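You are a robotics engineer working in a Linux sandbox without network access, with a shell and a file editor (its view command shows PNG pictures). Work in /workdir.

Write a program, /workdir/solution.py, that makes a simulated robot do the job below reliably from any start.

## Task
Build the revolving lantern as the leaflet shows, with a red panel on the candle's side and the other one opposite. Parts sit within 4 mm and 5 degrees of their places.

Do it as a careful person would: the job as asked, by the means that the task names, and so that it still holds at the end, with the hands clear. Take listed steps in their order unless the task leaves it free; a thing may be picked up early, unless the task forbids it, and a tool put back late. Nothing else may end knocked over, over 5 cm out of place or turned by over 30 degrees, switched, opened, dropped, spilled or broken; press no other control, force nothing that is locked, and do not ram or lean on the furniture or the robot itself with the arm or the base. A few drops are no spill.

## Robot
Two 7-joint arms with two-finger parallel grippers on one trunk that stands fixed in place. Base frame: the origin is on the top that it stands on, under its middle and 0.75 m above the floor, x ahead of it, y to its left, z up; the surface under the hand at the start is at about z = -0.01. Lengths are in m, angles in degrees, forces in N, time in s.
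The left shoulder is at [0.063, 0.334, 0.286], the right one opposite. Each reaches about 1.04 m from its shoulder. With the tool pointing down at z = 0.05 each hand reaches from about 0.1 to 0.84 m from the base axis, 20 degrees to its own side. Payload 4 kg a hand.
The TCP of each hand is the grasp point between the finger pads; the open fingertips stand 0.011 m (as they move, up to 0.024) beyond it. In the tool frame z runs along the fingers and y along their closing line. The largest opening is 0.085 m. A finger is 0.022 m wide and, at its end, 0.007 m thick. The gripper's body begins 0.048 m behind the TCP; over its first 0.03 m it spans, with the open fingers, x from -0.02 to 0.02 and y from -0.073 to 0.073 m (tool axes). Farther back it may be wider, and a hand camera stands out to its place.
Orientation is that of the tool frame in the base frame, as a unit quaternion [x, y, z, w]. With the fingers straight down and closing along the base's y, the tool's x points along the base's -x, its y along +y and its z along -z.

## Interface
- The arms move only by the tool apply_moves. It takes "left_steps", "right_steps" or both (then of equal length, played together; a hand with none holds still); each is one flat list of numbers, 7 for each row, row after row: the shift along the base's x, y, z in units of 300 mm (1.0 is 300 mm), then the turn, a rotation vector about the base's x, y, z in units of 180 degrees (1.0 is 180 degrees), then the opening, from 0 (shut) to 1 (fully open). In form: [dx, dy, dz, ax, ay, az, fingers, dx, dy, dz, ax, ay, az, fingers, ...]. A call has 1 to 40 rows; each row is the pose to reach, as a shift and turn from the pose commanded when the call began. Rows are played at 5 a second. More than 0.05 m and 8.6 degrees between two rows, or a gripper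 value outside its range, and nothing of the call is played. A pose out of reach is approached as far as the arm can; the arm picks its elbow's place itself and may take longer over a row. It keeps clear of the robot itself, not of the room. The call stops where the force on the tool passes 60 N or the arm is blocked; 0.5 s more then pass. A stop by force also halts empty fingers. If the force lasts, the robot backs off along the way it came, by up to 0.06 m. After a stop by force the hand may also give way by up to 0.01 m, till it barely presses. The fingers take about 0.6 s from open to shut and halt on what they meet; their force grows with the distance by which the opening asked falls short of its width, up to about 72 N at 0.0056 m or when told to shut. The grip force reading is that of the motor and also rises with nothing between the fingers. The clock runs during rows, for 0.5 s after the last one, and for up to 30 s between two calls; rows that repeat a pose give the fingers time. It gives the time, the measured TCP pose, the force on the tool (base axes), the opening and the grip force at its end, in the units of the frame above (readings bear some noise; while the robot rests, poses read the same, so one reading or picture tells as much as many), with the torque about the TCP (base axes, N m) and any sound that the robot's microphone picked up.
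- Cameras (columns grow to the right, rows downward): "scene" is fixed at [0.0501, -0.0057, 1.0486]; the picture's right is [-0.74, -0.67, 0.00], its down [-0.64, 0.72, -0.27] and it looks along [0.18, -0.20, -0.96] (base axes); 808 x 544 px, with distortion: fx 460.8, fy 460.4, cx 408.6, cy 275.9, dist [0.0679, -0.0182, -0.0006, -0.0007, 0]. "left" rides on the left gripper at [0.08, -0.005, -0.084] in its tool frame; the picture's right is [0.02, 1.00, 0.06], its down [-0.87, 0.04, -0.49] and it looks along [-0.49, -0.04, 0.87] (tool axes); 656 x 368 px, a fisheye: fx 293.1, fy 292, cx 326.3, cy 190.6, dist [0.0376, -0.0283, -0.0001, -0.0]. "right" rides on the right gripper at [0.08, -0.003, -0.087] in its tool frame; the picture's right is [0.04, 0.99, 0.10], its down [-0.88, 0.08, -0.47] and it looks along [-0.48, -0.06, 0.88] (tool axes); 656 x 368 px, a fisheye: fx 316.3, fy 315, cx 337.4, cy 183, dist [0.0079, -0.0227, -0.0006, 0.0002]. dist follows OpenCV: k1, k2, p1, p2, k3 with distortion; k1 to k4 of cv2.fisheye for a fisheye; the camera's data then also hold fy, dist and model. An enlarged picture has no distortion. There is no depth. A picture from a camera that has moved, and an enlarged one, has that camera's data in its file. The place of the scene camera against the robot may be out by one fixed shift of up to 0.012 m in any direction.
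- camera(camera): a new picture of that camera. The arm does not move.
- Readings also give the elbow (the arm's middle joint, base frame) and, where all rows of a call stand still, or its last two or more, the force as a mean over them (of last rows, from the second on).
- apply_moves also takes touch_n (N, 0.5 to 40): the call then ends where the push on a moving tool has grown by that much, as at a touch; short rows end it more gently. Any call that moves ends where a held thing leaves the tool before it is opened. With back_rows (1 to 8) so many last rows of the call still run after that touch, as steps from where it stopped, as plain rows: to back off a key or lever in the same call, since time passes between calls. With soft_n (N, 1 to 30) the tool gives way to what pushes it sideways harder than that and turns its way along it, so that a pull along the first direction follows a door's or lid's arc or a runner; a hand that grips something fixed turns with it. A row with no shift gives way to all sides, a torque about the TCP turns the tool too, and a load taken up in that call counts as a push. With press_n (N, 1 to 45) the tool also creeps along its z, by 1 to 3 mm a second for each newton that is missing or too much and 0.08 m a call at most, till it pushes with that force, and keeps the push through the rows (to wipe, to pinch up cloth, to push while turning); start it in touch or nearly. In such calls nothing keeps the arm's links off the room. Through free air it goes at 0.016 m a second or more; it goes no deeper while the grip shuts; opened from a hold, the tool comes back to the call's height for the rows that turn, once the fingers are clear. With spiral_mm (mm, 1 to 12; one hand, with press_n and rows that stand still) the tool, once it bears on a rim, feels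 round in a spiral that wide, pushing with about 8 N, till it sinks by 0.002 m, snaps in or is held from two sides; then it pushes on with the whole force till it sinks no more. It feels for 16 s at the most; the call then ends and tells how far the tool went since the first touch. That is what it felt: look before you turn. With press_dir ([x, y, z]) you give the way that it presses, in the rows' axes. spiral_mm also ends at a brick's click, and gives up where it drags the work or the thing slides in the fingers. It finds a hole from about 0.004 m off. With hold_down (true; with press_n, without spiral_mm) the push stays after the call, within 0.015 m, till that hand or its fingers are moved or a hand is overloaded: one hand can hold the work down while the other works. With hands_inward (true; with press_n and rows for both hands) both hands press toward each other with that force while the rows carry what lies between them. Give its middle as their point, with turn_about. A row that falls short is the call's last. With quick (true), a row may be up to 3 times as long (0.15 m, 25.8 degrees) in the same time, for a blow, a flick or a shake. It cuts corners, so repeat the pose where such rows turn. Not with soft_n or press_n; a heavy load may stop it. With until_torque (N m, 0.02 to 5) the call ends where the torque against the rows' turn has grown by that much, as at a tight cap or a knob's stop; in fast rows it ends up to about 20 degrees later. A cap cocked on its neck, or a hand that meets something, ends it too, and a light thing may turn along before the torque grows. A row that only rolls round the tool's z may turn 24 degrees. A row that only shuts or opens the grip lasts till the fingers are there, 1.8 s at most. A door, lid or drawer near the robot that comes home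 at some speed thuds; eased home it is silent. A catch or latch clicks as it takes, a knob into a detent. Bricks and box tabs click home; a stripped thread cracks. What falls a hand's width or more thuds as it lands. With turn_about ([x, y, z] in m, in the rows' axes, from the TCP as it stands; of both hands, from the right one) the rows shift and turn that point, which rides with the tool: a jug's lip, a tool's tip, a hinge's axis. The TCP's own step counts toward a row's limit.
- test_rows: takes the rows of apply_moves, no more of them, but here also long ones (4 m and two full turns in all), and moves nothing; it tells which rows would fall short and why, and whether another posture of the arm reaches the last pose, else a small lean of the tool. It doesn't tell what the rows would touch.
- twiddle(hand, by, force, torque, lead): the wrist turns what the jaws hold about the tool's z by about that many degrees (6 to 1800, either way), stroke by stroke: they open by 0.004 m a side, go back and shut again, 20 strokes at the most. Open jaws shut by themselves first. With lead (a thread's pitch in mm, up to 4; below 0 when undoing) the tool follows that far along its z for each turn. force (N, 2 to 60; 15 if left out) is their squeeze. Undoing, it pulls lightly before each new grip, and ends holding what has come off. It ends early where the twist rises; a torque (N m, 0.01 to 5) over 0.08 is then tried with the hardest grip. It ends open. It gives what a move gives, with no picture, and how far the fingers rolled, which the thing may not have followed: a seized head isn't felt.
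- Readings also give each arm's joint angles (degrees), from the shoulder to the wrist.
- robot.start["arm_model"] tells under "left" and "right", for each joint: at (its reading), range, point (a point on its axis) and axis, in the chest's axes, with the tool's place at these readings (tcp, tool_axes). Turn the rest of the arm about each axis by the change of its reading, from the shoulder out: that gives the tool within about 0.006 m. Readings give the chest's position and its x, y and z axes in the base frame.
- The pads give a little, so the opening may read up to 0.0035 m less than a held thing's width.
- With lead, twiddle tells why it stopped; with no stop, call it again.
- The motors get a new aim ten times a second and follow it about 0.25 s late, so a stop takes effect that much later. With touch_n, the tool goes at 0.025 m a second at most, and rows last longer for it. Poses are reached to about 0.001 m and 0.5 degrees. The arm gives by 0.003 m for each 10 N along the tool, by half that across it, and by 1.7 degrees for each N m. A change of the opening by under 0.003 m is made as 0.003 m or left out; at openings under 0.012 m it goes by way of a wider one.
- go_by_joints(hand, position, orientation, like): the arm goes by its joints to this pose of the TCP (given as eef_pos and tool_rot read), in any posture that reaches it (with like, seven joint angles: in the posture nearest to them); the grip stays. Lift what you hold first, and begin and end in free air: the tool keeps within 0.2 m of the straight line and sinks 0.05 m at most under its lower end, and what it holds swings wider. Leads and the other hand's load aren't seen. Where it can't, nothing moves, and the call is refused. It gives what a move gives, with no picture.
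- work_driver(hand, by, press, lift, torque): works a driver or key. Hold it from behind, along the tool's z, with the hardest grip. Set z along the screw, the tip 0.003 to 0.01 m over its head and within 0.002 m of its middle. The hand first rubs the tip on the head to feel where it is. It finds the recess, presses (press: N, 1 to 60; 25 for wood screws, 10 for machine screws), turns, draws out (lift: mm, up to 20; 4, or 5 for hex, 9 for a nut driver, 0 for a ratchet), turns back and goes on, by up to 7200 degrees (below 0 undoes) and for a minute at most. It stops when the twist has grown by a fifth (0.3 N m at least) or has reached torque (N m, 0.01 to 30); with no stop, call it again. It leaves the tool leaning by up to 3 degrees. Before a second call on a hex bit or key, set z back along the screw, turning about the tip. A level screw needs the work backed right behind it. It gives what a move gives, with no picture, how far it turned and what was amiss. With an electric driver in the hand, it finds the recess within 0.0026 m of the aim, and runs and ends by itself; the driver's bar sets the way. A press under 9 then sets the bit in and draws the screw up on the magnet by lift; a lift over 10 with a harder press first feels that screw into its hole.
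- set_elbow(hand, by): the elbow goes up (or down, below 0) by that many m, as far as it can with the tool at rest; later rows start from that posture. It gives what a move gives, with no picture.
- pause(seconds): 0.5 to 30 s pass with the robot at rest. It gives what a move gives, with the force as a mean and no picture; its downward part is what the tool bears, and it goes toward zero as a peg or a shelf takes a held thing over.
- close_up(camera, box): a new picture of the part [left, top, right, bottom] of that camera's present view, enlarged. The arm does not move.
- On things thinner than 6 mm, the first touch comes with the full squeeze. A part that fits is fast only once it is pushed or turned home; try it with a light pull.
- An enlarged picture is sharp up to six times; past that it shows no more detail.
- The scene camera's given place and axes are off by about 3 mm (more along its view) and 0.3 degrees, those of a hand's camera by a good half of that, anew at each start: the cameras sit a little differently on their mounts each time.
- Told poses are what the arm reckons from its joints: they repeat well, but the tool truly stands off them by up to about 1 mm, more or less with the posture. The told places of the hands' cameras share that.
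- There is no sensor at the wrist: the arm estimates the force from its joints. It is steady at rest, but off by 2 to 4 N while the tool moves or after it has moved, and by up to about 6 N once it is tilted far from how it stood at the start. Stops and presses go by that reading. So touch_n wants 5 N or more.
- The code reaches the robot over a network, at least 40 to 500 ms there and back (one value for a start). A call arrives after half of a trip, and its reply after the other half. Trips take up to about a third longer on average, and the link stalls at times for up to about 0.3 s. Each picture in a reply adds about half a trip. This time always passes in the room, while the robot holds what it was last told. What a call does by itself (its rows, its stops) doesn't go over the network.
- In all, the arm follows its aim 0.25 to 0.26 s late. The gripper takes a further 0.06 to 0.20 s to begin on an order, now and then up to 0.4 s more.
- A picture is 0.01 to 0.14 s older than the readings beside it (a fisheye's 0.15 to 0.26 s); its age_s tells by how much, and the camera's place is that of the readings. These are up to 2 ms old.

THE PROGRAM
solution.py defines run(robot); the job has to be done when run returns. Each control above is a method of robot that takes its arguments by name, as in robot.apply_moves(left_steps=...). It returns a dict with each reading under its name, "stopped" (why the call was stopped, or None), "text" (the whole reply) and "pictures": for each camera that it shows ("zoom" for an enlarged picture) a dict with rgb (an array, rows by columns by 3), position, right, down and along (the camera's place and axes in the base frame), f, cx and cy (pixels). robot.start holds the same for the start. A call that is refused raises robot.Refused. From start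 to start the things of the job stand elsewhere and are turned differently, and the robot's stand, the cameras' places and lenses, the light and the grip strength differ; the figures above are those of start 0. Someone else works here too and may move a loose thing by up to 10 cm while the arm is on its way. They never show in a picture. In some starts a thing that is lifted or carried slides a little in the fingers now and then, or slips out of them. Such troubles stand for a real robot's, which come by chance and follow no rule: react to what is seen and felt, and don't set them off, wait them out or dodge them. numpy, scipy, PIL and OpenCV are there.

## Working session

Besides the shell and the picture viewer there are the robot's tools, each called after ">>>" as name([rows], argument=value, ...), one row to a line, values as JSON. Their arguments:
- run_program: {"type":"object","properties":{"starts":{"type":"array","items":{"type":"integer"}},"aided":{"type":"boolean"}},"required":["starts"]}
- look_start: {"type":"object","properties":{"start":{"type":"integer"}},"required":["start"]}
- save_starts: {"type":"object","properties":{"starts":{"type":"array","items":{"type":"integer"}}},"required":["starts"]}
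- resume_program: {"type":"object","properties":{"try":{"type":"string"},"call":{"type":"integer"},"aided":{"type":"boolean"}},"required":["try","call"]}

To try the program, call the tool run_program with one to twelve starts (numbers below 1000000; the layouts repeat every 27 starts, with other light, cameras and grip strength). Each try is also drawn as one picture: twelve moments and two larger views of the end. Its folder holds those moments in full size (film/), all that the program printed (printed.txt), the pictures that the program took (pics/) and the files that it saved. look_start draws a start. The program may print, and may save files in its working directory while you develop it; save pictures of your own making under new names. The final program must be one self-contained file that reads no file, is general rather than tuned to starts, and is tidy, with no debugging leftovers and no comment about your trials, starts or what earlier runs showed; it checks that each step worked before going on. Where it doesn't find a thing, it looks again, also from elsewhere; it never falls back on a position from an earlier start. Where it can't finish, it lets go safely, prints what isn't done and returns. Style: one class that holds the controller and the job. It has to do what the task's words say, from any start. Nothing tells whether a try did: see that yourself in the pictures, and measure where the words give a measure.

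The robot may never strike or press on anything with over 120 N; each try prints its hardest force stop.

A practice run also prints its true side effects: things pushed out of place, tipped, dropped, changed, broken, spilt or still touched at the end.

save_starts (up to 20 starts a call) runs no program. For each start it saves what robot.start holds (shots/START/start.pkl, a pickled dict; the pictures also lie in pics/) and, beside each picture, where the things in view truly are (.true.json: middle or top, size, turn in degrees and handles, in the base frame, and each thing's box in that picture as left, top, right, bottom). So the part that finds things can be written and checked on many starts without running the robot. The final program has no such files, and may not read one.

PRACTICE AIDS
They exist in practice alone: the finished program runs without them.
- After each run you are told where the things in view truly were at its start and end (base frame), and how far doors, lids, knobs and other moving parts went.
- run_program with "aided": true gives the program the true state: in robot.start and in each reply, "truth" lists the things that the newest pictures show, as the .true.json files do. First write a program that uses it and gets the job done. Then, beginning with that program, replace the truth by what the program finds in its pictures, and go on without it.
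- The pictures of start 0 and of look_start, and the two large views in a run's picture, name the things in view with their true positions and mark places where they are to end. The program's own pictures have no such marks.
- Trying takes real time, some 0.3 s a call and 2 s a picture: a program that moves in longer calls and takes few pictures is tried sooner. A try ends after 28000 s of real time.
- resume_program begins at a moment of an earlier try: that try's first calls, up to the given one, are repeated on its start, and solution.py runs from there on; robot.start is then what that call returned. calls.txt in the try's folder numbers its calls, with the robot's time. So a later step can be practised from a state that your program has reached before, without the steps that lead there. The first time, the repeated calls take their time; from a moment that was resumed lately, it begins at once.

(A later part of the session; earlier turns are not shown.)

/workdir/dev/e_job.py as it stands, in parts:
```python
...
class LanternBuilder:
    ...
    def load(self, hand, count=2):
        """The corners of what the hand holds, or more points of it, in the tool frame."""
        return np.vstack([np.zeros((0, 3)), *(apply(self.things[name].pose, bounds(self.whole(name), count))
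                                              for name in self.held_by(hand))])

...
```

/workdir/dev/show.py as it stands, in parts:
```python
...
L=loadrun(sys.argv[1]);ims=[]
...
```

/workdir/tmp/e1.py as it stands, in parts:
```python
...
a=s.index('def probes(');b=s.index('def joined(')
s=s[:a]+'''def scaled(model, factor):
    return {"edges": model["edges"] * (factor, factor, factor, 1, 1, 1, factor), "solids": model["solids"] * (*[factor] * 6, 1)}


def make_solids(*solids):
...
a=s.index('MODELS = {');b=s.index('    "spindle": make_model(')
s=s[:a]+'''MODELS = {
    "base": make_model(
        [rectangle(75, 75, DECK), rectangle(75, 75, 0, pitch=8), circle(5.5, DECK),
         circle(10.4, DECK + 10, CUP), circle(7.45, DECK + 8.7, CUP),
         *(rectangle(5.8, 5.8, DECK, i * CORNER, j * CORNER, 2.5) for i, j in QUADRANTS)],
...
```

```bash
cd /workdir && sed -n 661,970p dev/e_job.py; cat dev/debug.py dev/held.py dev/lib.py
```

```text
    def scoop(self, name, hand, under, tipped, grip):
        """Tips a panel up by a raised edge and shuts the fingers on that edge."""
        self.set_fingers(hand, SCOOP_OPENING)
        self.approach(hand, name, lambda: self.where(name) @ under @ shift(z=-0.035))
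        pose = self.where(name)
        self.reach(hand, name, pose @ under)
        self.go(hand, pose @ tipped @ grip, 4 * MM)
        self.set_fingers(hand, 0.0)
        self.go(hand, shift(z=0.02) @ self.aim[hand], 6 * MM)
        self.shut_on(hand, name, self.aim[hand] @ inverse(grip), self.top_width(name))

    def drag(self, name):
        """Draws a part that lies toward more open table, with the shut fingers pressed on its bulk."""
        pose, solids, obstacles, options = self.where(name), self.model(kind_of(name))["solids"], self.obstacles(name), []
        points, bulk = apply(pose, bounds({"solids": solids}, 5)), max(solids, key=lambda solid: solid[3:6].prod())

        def room(way):
            rooms = distances(np.vstack([points + way / 2, points + way]), [STAND, BACK, *self.bodies(name)])
            return np.sqrt(np.clip(rooms, 0, 0.08)).mean() + 0.004 * self.variety * self.random.random()

        way = shift(*max((0.05 * turn("z", side * DEG)[:3, 0] for side in ROLLS), key=room))
        for along in (0, 0.7, -0.7):
            top = apply(pose, bulk[:3] + (0, 0, along * bulk[5]))
            while distances(top[None], [(solids, pose)])[0] < 0:
                top[2] += MM
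            for hand, yaw, tilt in itertools.product(HANDS, ROLLS, (0, 15, -15, 30, -30, 45, -45)):
                tool = shift(*top) @ pressing(yaw * DEG, tilt * DEG)
                effort = self.cost(hand, [tool, way @ tool, *self.way_out(shift(z=0.03) @ tool, self.load(hand))], 0, obstacles)
                options.append((effort + abs(tilt) / 7 + 4 * abs(along), hand, inverse(pose) @ tool))
        hand, touch = cheapest(options, f"no hand reaches the {name}")
        self.set_fingers(hand, 0.0)
        self.approach(hand, name, lambda: shift(z=0.03) @ self.where(name) @ touch)
        self.go(hand, shift(z=0.012) @ self.where(name) @ touch)
        self.feel_down(hand, shift(z=-0.01) @ self.where(name) @ touch, 1.5 * MM)
        self.move(hand, way @ self.aim[hand], 4 * MM)
        self.move(hand, shift(z=0.02) @ self.aim[hand], 4 * MM)
        self.note(name, None, way @ self.where(name))

    def plan_offer(self, name, goal):
        """A pose in mid-air for the hand that holds a part from the side, such that the other hand gets at the part's top."""
        thing, obstacles, options = self.things[name], self.obstacles(name), []
        giver, taker = thing.holder, OTHER[thing.holder]
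        plans = [(cost + self.best_turn(taker, name, goal, grip)[0], grip) for cost, grip in grips(thing.kind, self.size, True)]
        spins = np.linspace(0, 2 * np.pi, min(4, HANDLING[thing.kind].symmetry), endpoint=False)
        for (cost, grip), spin in itertools.product(sorted(plans, key=lambda plan: plan[0])[:7], spins):
            meeting = thing.pose @ turn("z", spin) @ grip
            leftward, up = SIDES[giver] * unit(meeting[:3, 2] - (0, 0, 1)), -unit(meeting[:3, 2] + (1e-6, 0, 1))
            vee = block_diag([np.cross(leftward, up), leftward, up], 1)
            for x, pitch, yaw in itertools.product((0.32, 0.42), (0, -25), (0, 25, -25)):
                tool = shift(x, 0, self.table + 0.33) @ turn("z", yaw * DEG) @ turn("y", pitch * DEG) @ vee
                effort = self.cost(taker, [tool @ meeting, tool @ meeting @ shift(z=-0.08)], self.top_width(name) + PLAY, obstacles,
                                   arm_balls(giver, tool, thing.side_width + PLAY))
                options.append((cost + effort + self.cost(giver, [tool, tool @ shift(z=-0.08)], thing.side_width, obstacles), tool))
        return cheapest(options, f"the hands can't pass the {name} between them")[0]

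    def look_at_held(self, name):
        """The free hand looks how a part sits in the other one, as squarely on the pads as it can."""
        thing, model = self.things[name], self.model(kind_of(name))
        tool, corners = self.aim[thing.holder], apply(self.where(name), bounds(model, 3))
        fingers, pads = [(finger_solids(self.width(thing.holder)), tool)], tool @ shift(z=0.015)
        sights = [shift(*corners.mean(0)) @ turn("z", side * DEG) @ turn("y", slant * DEG) for slant in (75, 55, 35) for side in ROLLS]
        sights.sort(key=lambda sight: -min(abs(sight[:3, 2] @ tool[:3, 1]), 0.7) * in_sight(corners, apply(sight, (0, 0, 0.28)), fingers).mean())
        view, = self.look([sight @ turn("z", roll * DEG) for sight in sights for roll in ROLLS], [0.28], 1.4 * corners - 0.4 * corners.mean(0))
        spread = block_diag(*[tool[:3, :3]] * 2, 1) * (8 * MM, MM, 8 * MM, DEG, 8 * DEG, DEG, 0.003)
        poses = [pads @ turn("y", angle * DEG) @ inverse(pads) @ self.where(name) for angle in sorted(range(-24, 25, 2), key=abs)]
        pose, _, share = match(view, model, poses, [], spread @ spread.T, 0.02, tool[:3, ::2].T)
        if share < GOOD_SHARE:
            raise RuntimeError(f"the {name} is not seen in the {thing.holder} hand")
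        thing.pose = inverse(tool) @ pose

    def hand_over(self, name, goal):
        """Passes a part that is held from the side to the other hand, which takes it by its top."""
        giver, width = self.things[name].holder, self.things[name].side_width
        self.travel(giver, self.plan_offer(name, goal))
        self.set_fingers(OTHER[giver], self.top_width(name) + PLAY)
        with self.keeping_steady(giver):
            self.look_at_held(name)
            taker, grip = cheapest(self.plan_grips(name, goal), f"the other hand does not get at the {name}")
            pose = self.where(name)
            self.travel(taker, backed_off(pose @ grip, pose, 0.08))
            self.reach(taker, name, pose @ grip)
            self.shut_on(taker, name, pose)
        self.set_fingers(giver, width + PLAY)
        self.go(giver, self.aim[giver] @ shift(z=-0.08), 0.01)

    def rack_follows(self, hand, seat):
        """Lifts the gripped part a little and tells whether the post rack comes along; if so, sets it back."""
        low, rack, lift = self.aim[hand], self.where("post rack"), 0.01
        self.go(hand, shift(z=lift) @ low, 3 * MM)
        view = self.snap_things(hand, "post rack")
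        poses = [rack, *(shift(z=lift) @ rack @ seat @ turn("y", angle * DEG) @ inverse(seat) for angle in (0, 1.3, -1.3, 2.6, -2.6))]
        fits = [fit([view], self.whole("post rack"), pose, self.bodies("post rack"),
                    [2 * MM, 2 * MM, 2 * MM, DEG, DEG, 2 * DEG, 0], reach=8) for pose in poses]
        pose = max(fits, key=lambda result: result[2])[0]
        follows = (pose @ seat - rack @ seat)[2, 3] > 0.4 * lift
        if follows:
            self.feel_down(hand, low, 2 * MM)
        return follows

    def plan_bracing(self, name, plans):
        """Picks a grip on a tight part, and a pose in which the other hand's shut fingers bear on the rack beside it."""
        rack, x = self.where("post rack"), self.things[name].pose[0, 3] / (MM * self.size)
        spots = [rack @ self.seat(at, 0, DECK) for at in (x - 75, x + 75) if abs(at) < 110]
        obstacles, options = self.obstacles("post rack") + [(self.whole(part)["solids"], self.where(part))
                                                            for part in self.held_by("post rack")], []
        for cost, hand, grip in plans:
            puller = np.vstack([arm_balls(hand, shift(z=up) @ self.where(name) @ grip, 0.035) for up in (0, 0.05, 0.1)])
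            for spot, yaw, tilt in itertools.product(spots, ROLLS, (35, -35, 45, -45)):
                brace = spot @ pressing(yaw * DEG, tilt * DEG)
                tools = [brace @ shift(z=-back) for back in (0, 0.1, 0.24)]
                options.append((cost + self.cost(OTHER[hand], tools, 0, obstacles, puller), hand, grip, brace))
        return cheapest(options, "the two hands find no room at the post rack")

    def draw_out(self, hand, name, brace):
        """Draws a tight part out of the rack with a steady pull, while the other hand holds the rack down."""
        helper, start = OTHER[hand], self.tool(hand)[2, 3]
        self.set_fingers(helper, 0.0)
        with self.keeping_steady(hand):
            self.travel(helper, brace @ shift(z=-0.24))
        standoff = self.aim[helper]
        try:
            self.go(helper, shift(z=0.012) @ brace)
            if abs(self.feel_down(helper, shift(z=-0.008) @ brace, 2 * MM) - 0.008) > 0.006:
                raise RuntimeError("the helping hand missed the post rack")
            self.play(helper, np.zeros((8, 6)), press_n=30, press_dir=[0, 0, -1], hold_down=True)
            self.aim[helper] = self.tool(helper)
            pull = float(np.clip(0.4 * self.readings[f"{hand}_gripper_force"], 8, 18))
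            for _ in range(90):
                self.play(hand, np.zeros((40, 6)), press_n=pull, press_dir=[0, 0, 1])
                self.aim[hand] = self.tool(hand)
                self.check_load(hand)
                if self.aim[hand][2, 3] > start + 0.03:
                    return
            raise RuntimeError(f"the {name} does not come out of the rack")
        finally:
            self.move(helper, shift(z=0.012) @ self.aim[helper], 4 * MM)
            self.move(helper, standoff)
            self.park(helper)

    def take(self, name, goal):
        """Picks a part up: by its top, so that it can be set down at the goal, or from the side if it lies."""
        source, pose = self.things[name], self.where(name)
        if source.kind == "panel" and abs(pose[2, 1]) > 0.8 and (plans := self.plan_scoops(name)):
            self.scoop(name, *plans[0][1:])
        elif source.kind in SIDE_HOLDS and lean(pose) > 60 * DEG and (plans := self.plan_side_grips(name)):
            _, hand, grip, width = plans[0]
            self.grasp(hand, name, grip, width)
        elif plans := self.plan_grips(name, goal):
            _, hand, grip = plans[0]
            self.grasp(hand, name, grip)
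            if source.holder == "post rack" and self.rack_follows(hand, source.pose):
                self.set_fingers(hand, self.top_width(name) + PLAY)
                self.things[name] = source
                hand, grip, brace = self.plan_bracing(name, plans)
                self.grasp(hand, name, grip)
                self.draw_out(hand, name, brace)
        else:
            if not source.holder:
                self.drag(name)
            raise RuntimeError(f"the fingers had no room to take the {name}")
        hand = self.things[name].holder
        self.go(hand, shift(*0.025 * (pose if lean(pose) < 40 * DEG else np.eye(4))[:3, 2]) @ self.aim[hand], 6 * MM)

    def feel_in(self, hand, goal, guided):
        """Lowers the load till it bears; where that is on a rim, lifts it and tries close by. Gives its height over the goal."""
        across, beyond = unit(goal[:3, 1] * (1, 1, 0)), 3.5 * MM
        for x, y in PECKS:
            aside = shift(*MM * (x * np.cross(across, (0, 0, 1)) + y * across)) @ goal
            if x or y:
                self.go(hand, shift(z=4 * MM) @ self.aim[hand])
                self.go(hand, shift(z=(self.aim[hand] - goal)[2, 3]) @ aside)
            left = self.feel_down(hand, shift(z=-beyond) @ aside, 2.5 * MM) - beyond
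            if left < guided:
                break
        if 2 * MM < left < guided:
            left = self.feel_down(hand, shift(z=-beyond) @ aside, 1.5 * MM) - beyond
        return left

    def insert(self, name, holder, seat):
        """Lowers a held part into its seat, lets go, and checks that it sits there."""
        thing, handling = self.things[name], HANDLING[kind_of(name)]
        hand = thing.holder
        spin, = cheapest([self.best_turn(hand, name, self.where(holder) @ seat, inverse(thing.pose))],
                         f"the {hand} hand does not get the {name} to the {holder}")

        def goal():
            return self.where(holder) @ seat @ spin @ inverse(thing.pose)

        self.approach(hand, holder, lambda: shift(z=handling.entry * self.size + 0.012) @ goal())
        left = self.feel_in(hand, goal(), handling.guided)
        self.check_load(hand)
        if not -2.8 * MM < left < handling.guided:
            raise RuntimeError(f"the {name} did not come to bear in its seat")
        self.set_fingers(hand, self.top_width(name) + PLAY)
        self.note(name, holder, seat)
        self.go(hand, shift(z=0.06) @ self.aim[hand], 0.015)
        view = self.snap_things(hand, holder)
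        self.refit(view, holder, 0.004)
        self.check_seated(view, name)

    def put_back(self, name):
        """Sets a held part down where it came from."""
        thing, home = self.things[name], self.homes[name]
        hand, grip = thing.holder, inverse(thing.pose)
        if home.holder and not thing.side_width:
            self.insert(name, home.holder, home.pose)
            return
        place = self.last_seen[name] if thing.side_width else home.pose @ self.best_turn(hand, name, home.pose, grip)[1]
        self.travel(hand, place @ grip)
        self.descend(hand, shift(z=0.03) @ place @ grip)
        self.feel_down(hand, shift(z=-0.03) @ place @ grip, 2.5 * MM)
        self.set_fingers(hand, self.width(hand) + PLAY)
        self.note(name, None, place)

    def persist(self, action, remedy=None, tries=8):
        """Does an action; where it did not work, applies the remedy and does it again, in other ways if a trouble recurs."""
        troubles = []
        try:
            while True:
                try:
                    return action()
                except (RuntimeError, self.robot.Refused) as trouble:
                    self.variety = 4 * troubles.count(str(trouble))
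                    troubles.append(str(trouble))
                    if len(troubles) == tries:
                        raise
                    print(f"{trouble}; trying again")
                    if remedy:
                        remedy()
        finally:
            self.variety = 0

    def recover(self, name, seats):
        """Looks for a lost part: in the seats, pairs of holder and pose, that it may have fallen into, then on the table."""
        for holder, seat in seats:
            view, = self.inspect(holder, (22, -22, 10, -10), (0.36,))
            if not self.refit(view, holder, 0.015):
                self.find_again(holder)
            if self.fit_seated(view, name, self.where(holder) @ seat) is not None:
                self.note(name, holder, seat)
                return
        self.search_fallen(name)

    def carry(self, name, seat):
        """Brings a part to its seat on the base, from wherever it is by now."""
        home = self.homes[name]
        if name not in self.things:
            self.recover(name, [(home.holder, home.pose), ("base", seat)][not home.holder:])
        thing, goal = self.things[name], self.where("base") @ seat
        if thing.holder in HANDS and not thing.side_width:
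            if np.isinf(self.best_turn(thing.holder, name, goal, inverse(thing.pose))[0]):
                self.put_back(name)
        if self.things[name].holder not in (*HANDS, "base"):
            self.take(name, goal)
        if self.things[name].side_width:
            self.hand_over(name, goal)
        if self.things[name].holder != "base":
            self.insert(name, "base", seat)

    def build_in(self, name, seat):
        self.persist(lambda: self.carry(name, seat))

    def steps(self):
        """The leaflet's steps, as pairs of a part and its seat on the base."""
        yield "candle", self.seat(CUP, 0, DECK)
        yield "spindle", self.seat(0, 0, DECK)
        yield "drum", self.seat(0, 0, DECK + 33.5)
        corners = sorted((self.seat(i * CORNER, j * CORNER, DECK) for i, j in QUADRANTS),
                         key=lambda seat: np.linalg.norm((self.where("base") @ seat)[:3, 3] - SHOULDERS["right"]))
        for number, seat in enumerate(corners, 1):
            yield f"post {number}", seat
        sides = {"yellow panel 1": 0, "yellow panel 2": 180, "red panel 1": -90, "red panel 2": 90}
        for name in sorted(sides, key=lambda name: -np.linalg.norm(self.where(name)[:3, 3] - SHOULDERS["right"])):
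            yield name, self.seat(0, CORNER, DECK, sides[name] * DEG)
        yield "crown", self.seat(0, 0, DECK + 110)

    def clear_hands(self):
        """Sets down what the hands still hold and takes them away from the work."""
        chores = [partial(self.put_back, name) for hand in HANDS for name in self.held_by(hand)]
        for chore in (*chores, *(partial(self.park, hand) for hand in HANDS)):
            try:
                self.persist(chore, tries=2)
            except (RuntimeError, self.robot.Refused) as trouble:
                print(f"While clearing the hands, {trouble}.")

    def run(self):
        missing = ["all parts"]
        try:
            self.persist(self.survey, tries=2)
            seats = dict(self.steps())
            missing = list(seats)
            for name, seat in seats.items():
                self.build_in(name, seat)
                missing.remove(name)
            print("The lantern is built.")
        except (RuntimeError, self.robot.Refused) as trouble:
            print(f"Not done, because {trouble}. Still to be built in: {', '.join(missing)}.")
        finally:
            self.clear_hands()


def run(robot):
    LanternBuilder(robot).run()


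# ======== development wrapper
import pickle,time,traceback,inspect
np.set_printoptions(precision=1,suppress=True,linewidth=200)
_LOG=dict(views=[],fits=[],calls=[]);_F=open('log.txt','w');_B=[None];_DROP=[];_T0=time.time()
def _say(*a):
    print(f"{_B[0].readings['time_s']:6.1f}",*a,file=_F,flush=True)
class _Robot:
    def __init__(s,r): s.r=r;s.start=r.start if 'left' in r.start.get('pictures',{}) and 'right' in r.start['pictures'] else {**r.pause(seconds=0.5),'pictures':{h:r.camera(camera=h)['pictures'][h] for h in HANDS}};s.Refused=r.Refused;s.last=None
    def __getattr__(s,n):
        def f(**kw):
            for h in HANDS:
                if _DROP and h+'_steps' in kw and _DROP[0] in _B[0].held_by(h) and 'press_n' not in kw:
                    R=np.array(kw[h+'_steps']).reshape(-1,7);d=np.cumsum(np.linalg.norm(np.diff(np.vstack([[0,0,0],R[:,:3]*.3]),axis=0),axis=1))
                    if d[-1]>_DROP[1]:
                        i=np.argmax(d>_DROP[1]);R=np.vstack([R,R[-1:],R[-1:]])[:i+3];R[i:,6]=(_B[0].width(h)+.014)/.085;kw[h+'_steps']=R.ravel().tolist();_say('  INJECT',_DROP[0],_B[0].aim[h][:3,3]*1000+R[i,:3]*300);_DROP.clear()
                        _B[0].aim[h]=nudged(_B[0].aim[h],R[-1,:6]*([.3]*3+[np.pi]*3));kw.pop('touch_n',0)
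                    else: _DROP[1]-=d[-1]
            r=getattr(s.r,n)(**kw);s.last=r;s.kw=kw;_LOG['calls'].append(n)
            if r.get('stopped'): _say('  STOP',n,r['stopped'])
            x=[l for l in r['text'].split('\n') if not l.startswith(('left','right','time_s','chest'))]
            if x and n not in('close_up','camera'): _say('  TEXT',' / '.join(x)[:300])
            return r
        return f
_match=match;_fit=fit;_depth=[0]
def _rec(fn,view,model,p0,a,k,res):
    view=view[0] if isinstance(view,list) else view
    who=inspect.stack()[2];tag=who.function;nm=who.frame.f_locals.get('name','')
    _LOG['fits'].append(dict(view=view['id'],tag=tag,name=nm,fn=fn,model=model,args=a,kw=k,res=res,p0=p0))
    if tag not in('locate','measure_base'):
        d=step_between(p0,res[0]);_say(f"   fit#{len(_LOG['fits'])-1} v{view['id']} {tag} {nm} share {res[2]:.2f} size {res[1]:.3f} d",d[:3]*1000,d[3:]/DEG)
def match(view,model,*a,**k):
    _depth[0]+=1;res=_match(view,model,*a,**k);_depth[0]-=1;_rec('match',view,model,a[0][0],a,k,res);return res
def fit(view,model,*a,**k):
    res=_fit(view,model,*a,**k)
    if not _depth[0]: _rec('fit',view,model,a[0],a,k,res)
    return res
_find=find_stray
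def find_stray(views,*a):
    _depth[0]+=1;r=_find(views,*a);_depth[0]-=1;nm=inspect.stack()[1].frame.f_locals['name'];c=apply(r[1],bounds(a[0]).mean(0))
    T=min([t for v in views for t in _LOG['views'][v['id']]['truth'] or [] if t['name'].endswith(kind_of(nm))],key=lambda t:np.linalg.norm(c-t['centre']),default=None)
    _LOG.setdefault('strays',[]).append(dict(views=[v['id'] for v in views],args=pickle.loads(pickle.dumps(a)),res=r,name=nm,known=[apply(_B[0].where(n),bounds(a[0]).mean(0)) for n in _B[0].things if kind_of(n)==kind_of(nm)]))
    _say(f"   stray#{len(_LOG['strays'])-1} v{views[0]['id']} {nm} merit {r[0]:.2f} lean {lean(r[1])/DEG:.0f}",*([T.get('tilt'),np.rint((c-T['centre'])*1000)] if T else []));return r
def _fmt(v):
    if isinstance(v,np.ndarray) and v.shape==(4,4): return f'<{v[0,3]*1000:.1f} {v[1,3]*1000:.1f} {v[2,3]*1000:.1f} y{heading(v)/DEG:.1f} t{np.degrees(np.arcsin(v[2,0])):.1f}>'
    if isinstance(v,(float,np.floating)): return f'{v:.4f}'
    if isinstance(v,(str,int,bool,np.bool_)) or v is None: return str(v)
    return '.'
def _wrap(n):
    g=getattr(LanternBuilder,n)
    def f(self,*a,**k):
        if n=='build_in':
            pickle.dump({k:v for k,v in self.__dict__.items() if k not in('robot','readings','insert')},open(f"state_{len(_LOG['calls'])}.pkl",'wb'))
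            _say('=====',a[0],'call',len(_LOG['calls']),'real',round(time.time()-_T0))
        try: r=g(self,*a,**k)
        except RuntimeError as e: _say(' !',n,e);raise
        x=''
        if n in('set_fingers','feel_down'): x=f"w {self.readings[a[0]+'_gripper_width']} g {self.readings[a[0]+'_gripper_force']} F {self.readings[a[0]+'_force']} e {step_between(self.aim[a[0]],self.tool(a[0]))*([1000]*3+[57.3]*3)}"
        if n=='follow' and not a[1]: return
        if n in('swing','follow'): x=f"q {self.readings[a[0]+'_joint angles']} dq {abs(posture(a[0],self.aim[a[0]])*JOINT_SIGNS[a[0]]/DEG-self.readings[a[0]+'_joint angles']).max():.0f}"
        if n=='locate' and r: x=_fmt(self.where(a[0]))
        if n=='measure_base': x=f'size {self.size:.4f} table {self.table:.4f} '+_fmt(self.where('base'))
        _say(' ',n,*map(_fmt,a),'->',_fmt(r),x);return r
    setattr(LanternBuilder,n,f)
for _n in 'build_in swing follow set_fingers feel_down locate measure_base rack_follows grasp insert draw_out calibrate recover take scoop hand_over drag search'.split():
    if hasattr(LanternBuilder,_n): _wrap(_n)
_snap=LanternBuilder.snap
def _snap2(self,hand,points):
    v=_snap(self,hand,points);v['id']=len(_LOG['views']);r=self.robot.last
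    cv2.imwrite(f"v{v['id']}.png",r['pictures']['zoom']['rgb'][:,:,::-1])
    _LOG['views'].append(dict({k:x for k,x in v.items() if k!='image'},truth=r.get('truth'),box=self.robot.kw['box'],told=camera_pose(r['pictures']['zoom']),t=self.readings['time_s'],points=points[::10],size=self.size,table=self.table))
    return v
LanternBuilder.snap=_snap2
def run(robot):
    B=_B[0]=LanternBuilder(_Robot(robot))
    try: MAIN(B)
    except Exception: print(traceback.format_exc()[-120:]);_say(traceback.format_exc())
    _LOG['lens']={h:{k:v for k,v in p.items() if k!='rgb'} for h,p in B.lens.items()};_LOG['mount']=B.mount;_LOG['told']=B.told_mount
    pickle.dump(_LOG,open('log.pkl','wb'));print('real',round(time.time()-_T0),'cpu',round(time.process_time()))
# compare in-hand fits with truth
exec(open('/workdir/dev/lib.py').read())
for d in sorted(sum((glob.glob('/workdir/runs/'+p) for p in sys.argv[1:]),[])):
    L=loadrun(d.split('/')[-1]);F=[(i,f) for i,f in enumerate(L['fits']) if f['tag']=='fit_held'];out=[]
    for k in range(0,len(F),3):
        g=F[k:k+3];j=int(np.argmax([f['res'][2]-.04*n for n,(i,f) in enumerate(g)]));i,f=g[j];v=L['views'][f['view']];mid=bounds(f['model']).mean(0)
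        c=apply(f['res'][0],mid);c0=apply(f['p0'],mid)
        T=min([t for t in v['truth'] if t['name'].endswith(kind_of(f['name']))],key=lambda t:np.linalg.norm(c-t['centre']),default=None)
        if T is None or np.linalg.norm(c-T['centre'])>.04: continue
        x=np.cross(v['tool'][:3,1],(0,0,1));tr=(T['centre']-c0)*1000;e=(c-c0)*1000
        if max(abs(tr@x),abs(tr[2]),abs(e@x),abs(e[2]))>2.5: out.append(f"{kind_of(f['name'])[:2]}#{i} h{j} true({tr@x:.0f},{tr[2]:.0f},t{T.get('tilt')}) fit({e@x:.0f},{e[2]:.0f},t{lean(f['res'][0])/DEG:.0f})"+'/'.join(f"{f['res'][2]*100:.0f}" for i,f in g))
    print(L['run'],' | '.join(out))
import pickle,json,glob,os,sys,time
for _f in sorted(glob.glob('/workdir/dev/[a-z]_*.py')): exec(compile(open(_f).read(),_f,'exec'))
np.set_printoptions(precision=3,suppress=True,linewidth=170)
def campose(p):
    C=np.eye(4);C[:3,:3]=Rotation.from_matrix(np.array([p['right'],p['down'],p['along']]).T).as_matrix();C[:3,3]=p['position'];return C
def loadx(run,name):
    p=pickle.load(open(f'/workdir/runs/{run}/log.pkl','rb'))[name]
    p['rgb']=cv2.imread(f'/workdir/runs/{run}/{name}.png')[:,:,::-1]
    v=make_view(p,campose(p));v['raw']=p;v['rgb']=p['rgb'];return v
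def draw(view,items,up=1):
    im=cv2.resize(np.ascontiguousarray(view['rgb'][:,:,::-1]),None,fx=up,fy=up,interpolation=cv2.INTER_CUBIC)
    for model,pose,bodies in items:
        pts,px,n=edges_in_view(view,model,pose,bodies)
        if not len(px): continue
        o,w=edge_offsets(view,px,n,2.0)
        for p,oo,ww in zip(px,o,w):
            cv2.circle(im,tuple(np.rint(((p+0.5)*up-0.5)*8).astype(int)),9,(0,255,0) if abs(oo)<1.1 and ww>0.25 else (255,0,255),-1,cv2.LINE_AA,3)
    return im
def rectify(view,plane,x0,x1,y0,y1,res):
    xs=np.arange(x0,x1,res);ys=np.arange(y1,y0,-res)
    X,Y=np.meshgrid(xs,ys)
    px=project(view,apply(plane,np.dstack([X,Y,0*X])*MM))
    return cv2.remap(np.ascontiguousarray(view['rgb'][:,:,::-1]),px.astype(np.float32),None,cv2.INTER_CUBIC)
def scan(view,pose,k,a,b,thr=2.5):
    "edge places along the line a->b (nominal mm)"
    a=np.array(a,float);b=np.array(b,float)
    n=int(np.linalg.norm(np.diff(project(view,apply(pose,np.array([a,b])*MM*k)),axis=0))*4)
    P=a+(b-a)*np.linspace(0,1,n)[:,None];px=project(view,apply(pose,P*MM*k));t=unit(px[-1]-px[0])[::-1]*(1,-1)
    pr=np.mean([cv2.remap(view['image'],(px+s*t)[None].astype(np.float32),None,cv2.INTER_LINEAR)[0] for s in range(-3,4)],0)
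    from scipy.ndimage import gaussian_filter1d as g
    s=np.linalg.norm(g(pr,2.5,axis=0,order=1),axis=1)*4;ax=np.argmax(abs(b-a))
    return ' '.join(f'{P[i,ax]:.2f}({s[i]:.0f})' for i in range(1,n-1) if s[i]>thr and s[i]>=s[i-1] and s[i]>s[i+1])
def tile(ims,c,sc=1):
    ims=[cv2.resize(i,None,fx=sc,fy=sc,interpolation=cv2.INTER_AREA) for i in ims]
    h=max(i.shape[0] for i in ims);w=max(i.shape[1] for i in ims)
    ims=[cv2.copyMakeBorder(i,0,h-i.shape[0],0,w-i.shape[1],0) for i in ims]
    while len(ims)%c: ims.append(np.zeros_like(ims[0]))
    return np.vstack([np.hstack(ims[i:i+c]) for i in range(0,len(ims),c)])
def loadrun(run):
    L=pickle.load(open(f'/workdir/runs/{run}/log.pkl','rb'));L['run']=run;return L
def getview(L,i):
    v=dict(L['views'][i]);v['rgb']=cv2.imread(f"/workdir/runs/{L['run']}/v{i}.png")[:,:,::-1]
    v['image']=make_view(dict(rgb=v['rgb'],f=1,cx=0,cy=0),None)['image'];return v
TN={'base':'lantern base','post rack':'post rack','panel rack':'panel rack','crown':'lantern crown','drum':'fish drum','candle':'short candle'}
def blank():
    return LanternBuilder(SimpleNamespace(start=pickle.load(open('/workdir/shots/0/start.pkl','rb'))))
```

```bash
cd /workdir && ls runs | tr '\n' ' ' && cat dev/show.py dev/crop.py dev/sum.py tmp/ed.py && python3 dev/held.py '021*' '023*' | cut -c1-900
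```

```text
002_start1 003_start7 004_start1 005_start1 006_start4 007_start4 008_start1 009_start1 009_start3 009_start4 010_start3 010_start4 011_start8 012_start4 013_start4 014_start0 014_start12 014_start13 014_start2 014_start5 014_start6 015_start1 015_start4 015_start9 016_start1 016_start2 016_start3 016_start4 016_start5 016_start9 017_start0 017_start10 017_start11 017_start12 017_start13 017_start28 017_start36 017_start6 017_start7 017_start8 018_start27 018_start30 018_start33 018_start34 018_start37 018_start40 019_start37 020_start37 021_start10 021_start13 021_start28 021_start32 021_start35 021_start40 021_start6 021_start7 022_start13 022_start29 022_start31 022_start32 022_start38 022_start7 023_start54 023_start56 023_start58 023_start59 023_start62 023_start66 # usage: show.py run fit,fit,... [cols] [scale]
exec(open('/workdir/dev/lib.py').read())
L=loadrun(sys.argv[1]);ims=[]
for a in sys.argv[2].split(','):
    if a[0]=='v': v=getview(L,int(a[1:]));im=draw(v,[])
    else:
        fs=[L['fits'][int(i)] for i in a.split('+')];v=getview(L,fs[0]['view'])
        im=draw(v,[(scaled(f['model'],f['res'][1]),f['res'][0],f['args'][1]) for f in fs])
    cv2.putText(im,a,(5,22),0,0.7,(0,255,255),2);ims.append(im)
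cv2.imwrite('/workdir/tmp/a.png',tile(ims,int(sys.argv[3]) if sys.argv[3:] else min(len(ims),2),float(sys.argv[4]) if sys.argv[4:] else 1))
# usage: crop.py run:fit,run:fit  [cols] -- crops round the model, raw + overlay
exec(open('/workdir/dev/lib.py').read())
ims=[];R={}
for a in sys.argv[1].split(','):
    r,i=a.split(':');L=R.get(r) or R.setdefault(r,loadrun(r));f=L['fits'][int(i)];v=getview(L,f['view'])
    m=scaled(f['model'],f['res'][1]);px=project(v,apply(f['res'][0],bounds(m)));c=(px.min(0)+px.max(0))/2;h=np.ptp(px,axis=0).max()*0.62
    up=int(np.ceil(160/h));x0,y0=np.maximum((c-h)*up,0).astype(int);n=int(2*h*up)
    for it in ([],[(m,f['res'][0],f['args'][1])]):
        im=draw(v,it,up)[y0:y0+n,x0:x0+n];im=cv2.resize(im,None,fx=320/n,fy=320/n,interpolation=cv2.INTER_AREA);cv2.putText(im,a[4:],(3,14),0,0.45,(0,255,255),1);ims.append(im)
cv2.imwrite('/workdir/tmp/a.png',tile(ims,int(sys.argv[2]) if sys.argv[2:] else 4))
import sys,re,glob
for pat in sys.argv[1:]:
  for d in sorted(glob.glob(f'/workdir/runs/{pat}')):
    out=[];cur=None;sh={}
    for l in open(d+'/log.txt'):
        w=l.split()
        if '=====' in l:
            m=re.search(r'===== (.*) call (\d+)',l);out.append(f"| {''.join(x[:2] for x in m[1].split())}@{m[2]}")
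        elif 'fit#' in l:
            m=re.search(r'fit#(\d+) v\d+ (\w+) (.*) share (\S+) size \S+ d \[(.*?)\] \[(.*?)\]',l);dd=[float(x) for x in m[5].split()];rr=[float(x) for x in m[6].split()]
            if m[2]=='fit_held':
                H=sh.setdefault('h',[]);H.append((float(m[4])-0.04*len(H),m,dd,rr))
                if len(H)<3: continue
                _,m,dd,rr=max(sh.pop('h'),key=lambda x:x[0])
            if m[2] in('fit_held','refit','fit_seated','calibrate','look_at_held') and not(m[2]=='fit_seated' and float(m[4])<0.35):
                if float(m[4])<0.6: out.append(f'low({m[2][-4:]}#{m[1]} {m[4]})')
                if m[2]!='calibrate' and (max(map(abs,dd))>(2.5 if m[2]!='fit_seated' else 1.5) or max(map(abs,rr[:2]))>2.5): out.append(f'mov({m[2][-4:]}#{m[1]} {" ".join(m[5].split())} r{max(map(abs,rr))})')
        elif ' feel_down ' in l and '0.0025 ->' in l: out.append(f"{w[2][0]}{float(l.split('->')[1].split()[0])*1000-3.5:.1f}")
        elif ' ! ' in l:
            t='!slip' if 'slipped' in l else '!'+' '.join(w[3:])
            if out[-1:]!=[t]: out.append(t)
        elif 'STOP' in l and 'as much as was asked' not in l: out.append('STOP@'+w[0]+l.split(':',1)[1][:32].rstrip())
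        elif 'measure_base ->' in l: out.append(f's{w[5]} z{w[7]}')
        elif 'stray#' in l: out.append('S'+w[1][5:]+'('+' '.join(l.split('merit')[1].replace('lean','').replace('. ',' ').replace('.]',']').split())+')')
        elif w[1:2] in(['scoop'],['hand_over'],['drag']): out.append(w[1][:5].upper())
        elif ' draw_out ' in l: out.append('drawn')
        elif re.match(r'\w*Error|.*Refused',l): out.append(l.strip()[:150])
        if re.match(r' *\d+\.\d ',l): T=w[0]
    print(d.split('/')[-1],T,' '.join(out))
import re
def sub(f,a,b,n=1):
    s=open('/workdir/dev/'+f).read();assert s.count(a)>=1,('missing',a[:60]);assert n==0 or s.count(a)==n,('many',a[:60],s.count(a));open('/workdir/dev/'+f,'w').write(s.replace(a,b))
def method(name,new,f='e_job.py',indent='    '):
    s=open('/workdir/dev/'+f).read()
    m=re.search(rf'^{indent}def {name}\(.*?(?=^\n+(?:{indent})?[^ \n]|\Z)',s,re.S|re.M);assert m,name
    open('/workdir/dev/'+f,'w').write(s[:m.start()]+(new.strip('\n')+'\n' if new else '')+(s[m.end():] if new else s[m.end():].lstrip('\n')))
def func(f,name,new): method(name,new,f,'')
021_start10 pa#233 h2 true(-2,3,t1) fit(1,-7,t1)62/75/84
021_start13 
021_start28 pa#235 h2 true(-0,1,t0) fit(-1,-5,t1)77/84/89 | pa#238 h1 true(-0,1,t1) fit(0,-5,t1)80/87/86 | pa#259 h0 true(-1,-6,t0) fit(-1,-1,t0)78/80/80 | pa#264 h1 true(-1,-5,t0) fit(-0,-6,t0)76/81/81 | cr#279 h0 true(-0,-3,t0) fit(-1,-2,t0)81/81/81
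021_start32 
021_start35 
021_start40 ca#97 h0 true(-3,-1,t0) fit(-0,-0,t0)64/65/66
021_start6 pa#241 h1 true(-1,-0,t1) fit(-1,-10,t0)66/71/73 | pa#251 h2 true(-1,1,t0) fit(2,-15,t3)70/65/84 | pa#254 h1 true(-2,1,t3) fit(0,-14,t3)77/86/85
021_start7 
023_start54 pa#101 h1 true(0,2,t0) fit(0,-3,t0)81/85/81 | pa#109 h0 true(0,3,t0) fit(0,-0,t0)75/74/75 | pa#113 h0 true(-0,3,t0) fit(-0,-0,t0)87/87/80
023_start56 pa#150 h1 true(1,1,t0) fit(0,-5,t0)75/89/89 | pa#154 h1 true(1,0,t0) fit(0,-5,t0)75/91/91 | pa#178 h2 true(-0,0,t0) fit(1,-5,t2)64/79/93 | pa#181 h1 true(0,0,t2) fit(-0,-4,t2)80/92/92
023_start58 pa#98 h1 true(-0,-13,t0) fit(0,-16,t0)49/78/78 | pa#107 h1 true(0,-3,t0) fit(0,-6,t0)66/81/81 | pa#111 h1 true(0,-2,t0) fit(0,-3,t0)69/78/78 | pa#146 h1 true(-1,1,t0) fit(-0,-7,t0)78/85/88 | pa#150 h1 true(-1,2,t1) fit(-0,-8,t0)68/74/75 | pa#159 h1 true(-0,2,t0) fit(0,-6,t0)81/92/91 | pa#163 h1 true(-0,2,t0) fit(0,-6,t0)74/86/82 | pa#167 h1 true(-0,1,t1) fit(0,-6,t0)80/90/89 | pa#171 h1 true(-0,-4,t0) fit(-0,-10,t0)71/84/84 | pa#175 h1 true(-0,-4,t0) fit(-0,-11,t0)65/88/89 | pa#179 h1 true(-1,-4,t1) fit(-0,-10,t0)77/89/89 | pa#184 h2 true(0,-4,t0) fit(2,-7,t2)60/81/93 | pa#187 h1 true(-1,-4,t2) fit(-0,-11,t2)72/89/90 | pa#191 h1 true(-0,-4,t0) fit(-0,-10,t0)67/88/87 | pa#195 h1 true(-0,-4,t0) fit(-0,-10,t0)68/88/88 | pa#199 h1 true(-0,-5,t0) fit(-0,-10,t0)71/84/84 | pa#203 h1 true(0,-4,t0) fit(-0,-10,t0)70/88/88
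023_start59 pa#114 h0 true(-3,1,t1) fit(-1,-0,t1)85/85/84 | pa#140 h0 true(-3,1,t1) fit(-0,-1,t0)78/78/81 | pa#167 h1 true(-2,1,t0) fit(0,-3,t0)80/86/81 | pa#185 h1 true(-1,1,t0) fit(0,-3,t0)68/74/74
023_start62 
023_start66 pa#134 h1 true(-1,1,t0) fit(-0,-6,t0)74/80/75 | pa#138 h1 true(-1,1,t0) fit(-0,-6,t0)76/89/80 | pa#152 h2 true(-1,1,t0) fit(-0,-4,t0)63/71/81 | pa#160 h2 true(-1,2,t0) fit(6,-6,t7)69/77/86 | pa#169 h2 true(-0,2,t0) fit(-2,-8,t1)72/73/92 | pa#172 h1 true(-1,1,t1) fit(-1,-9,t1)73/79/83 | pa#186 h2 true(-0,0,t0) fit(5,-2,t5)79/79/89
```

```bash
cd /workdir && python3 dev/show.py 021_start6 v$(python3 -c "
import pickle;L=pickle.load(open('runs/021_start6/log.pkl','rb'));print(L['fits'][251]['view'])"),249,251 3 1; python3 -c "
import cv2;print(cv2.imread('/workdir/tmp/a.png').shape)"
```

```text
(656, 1968, 3)
```

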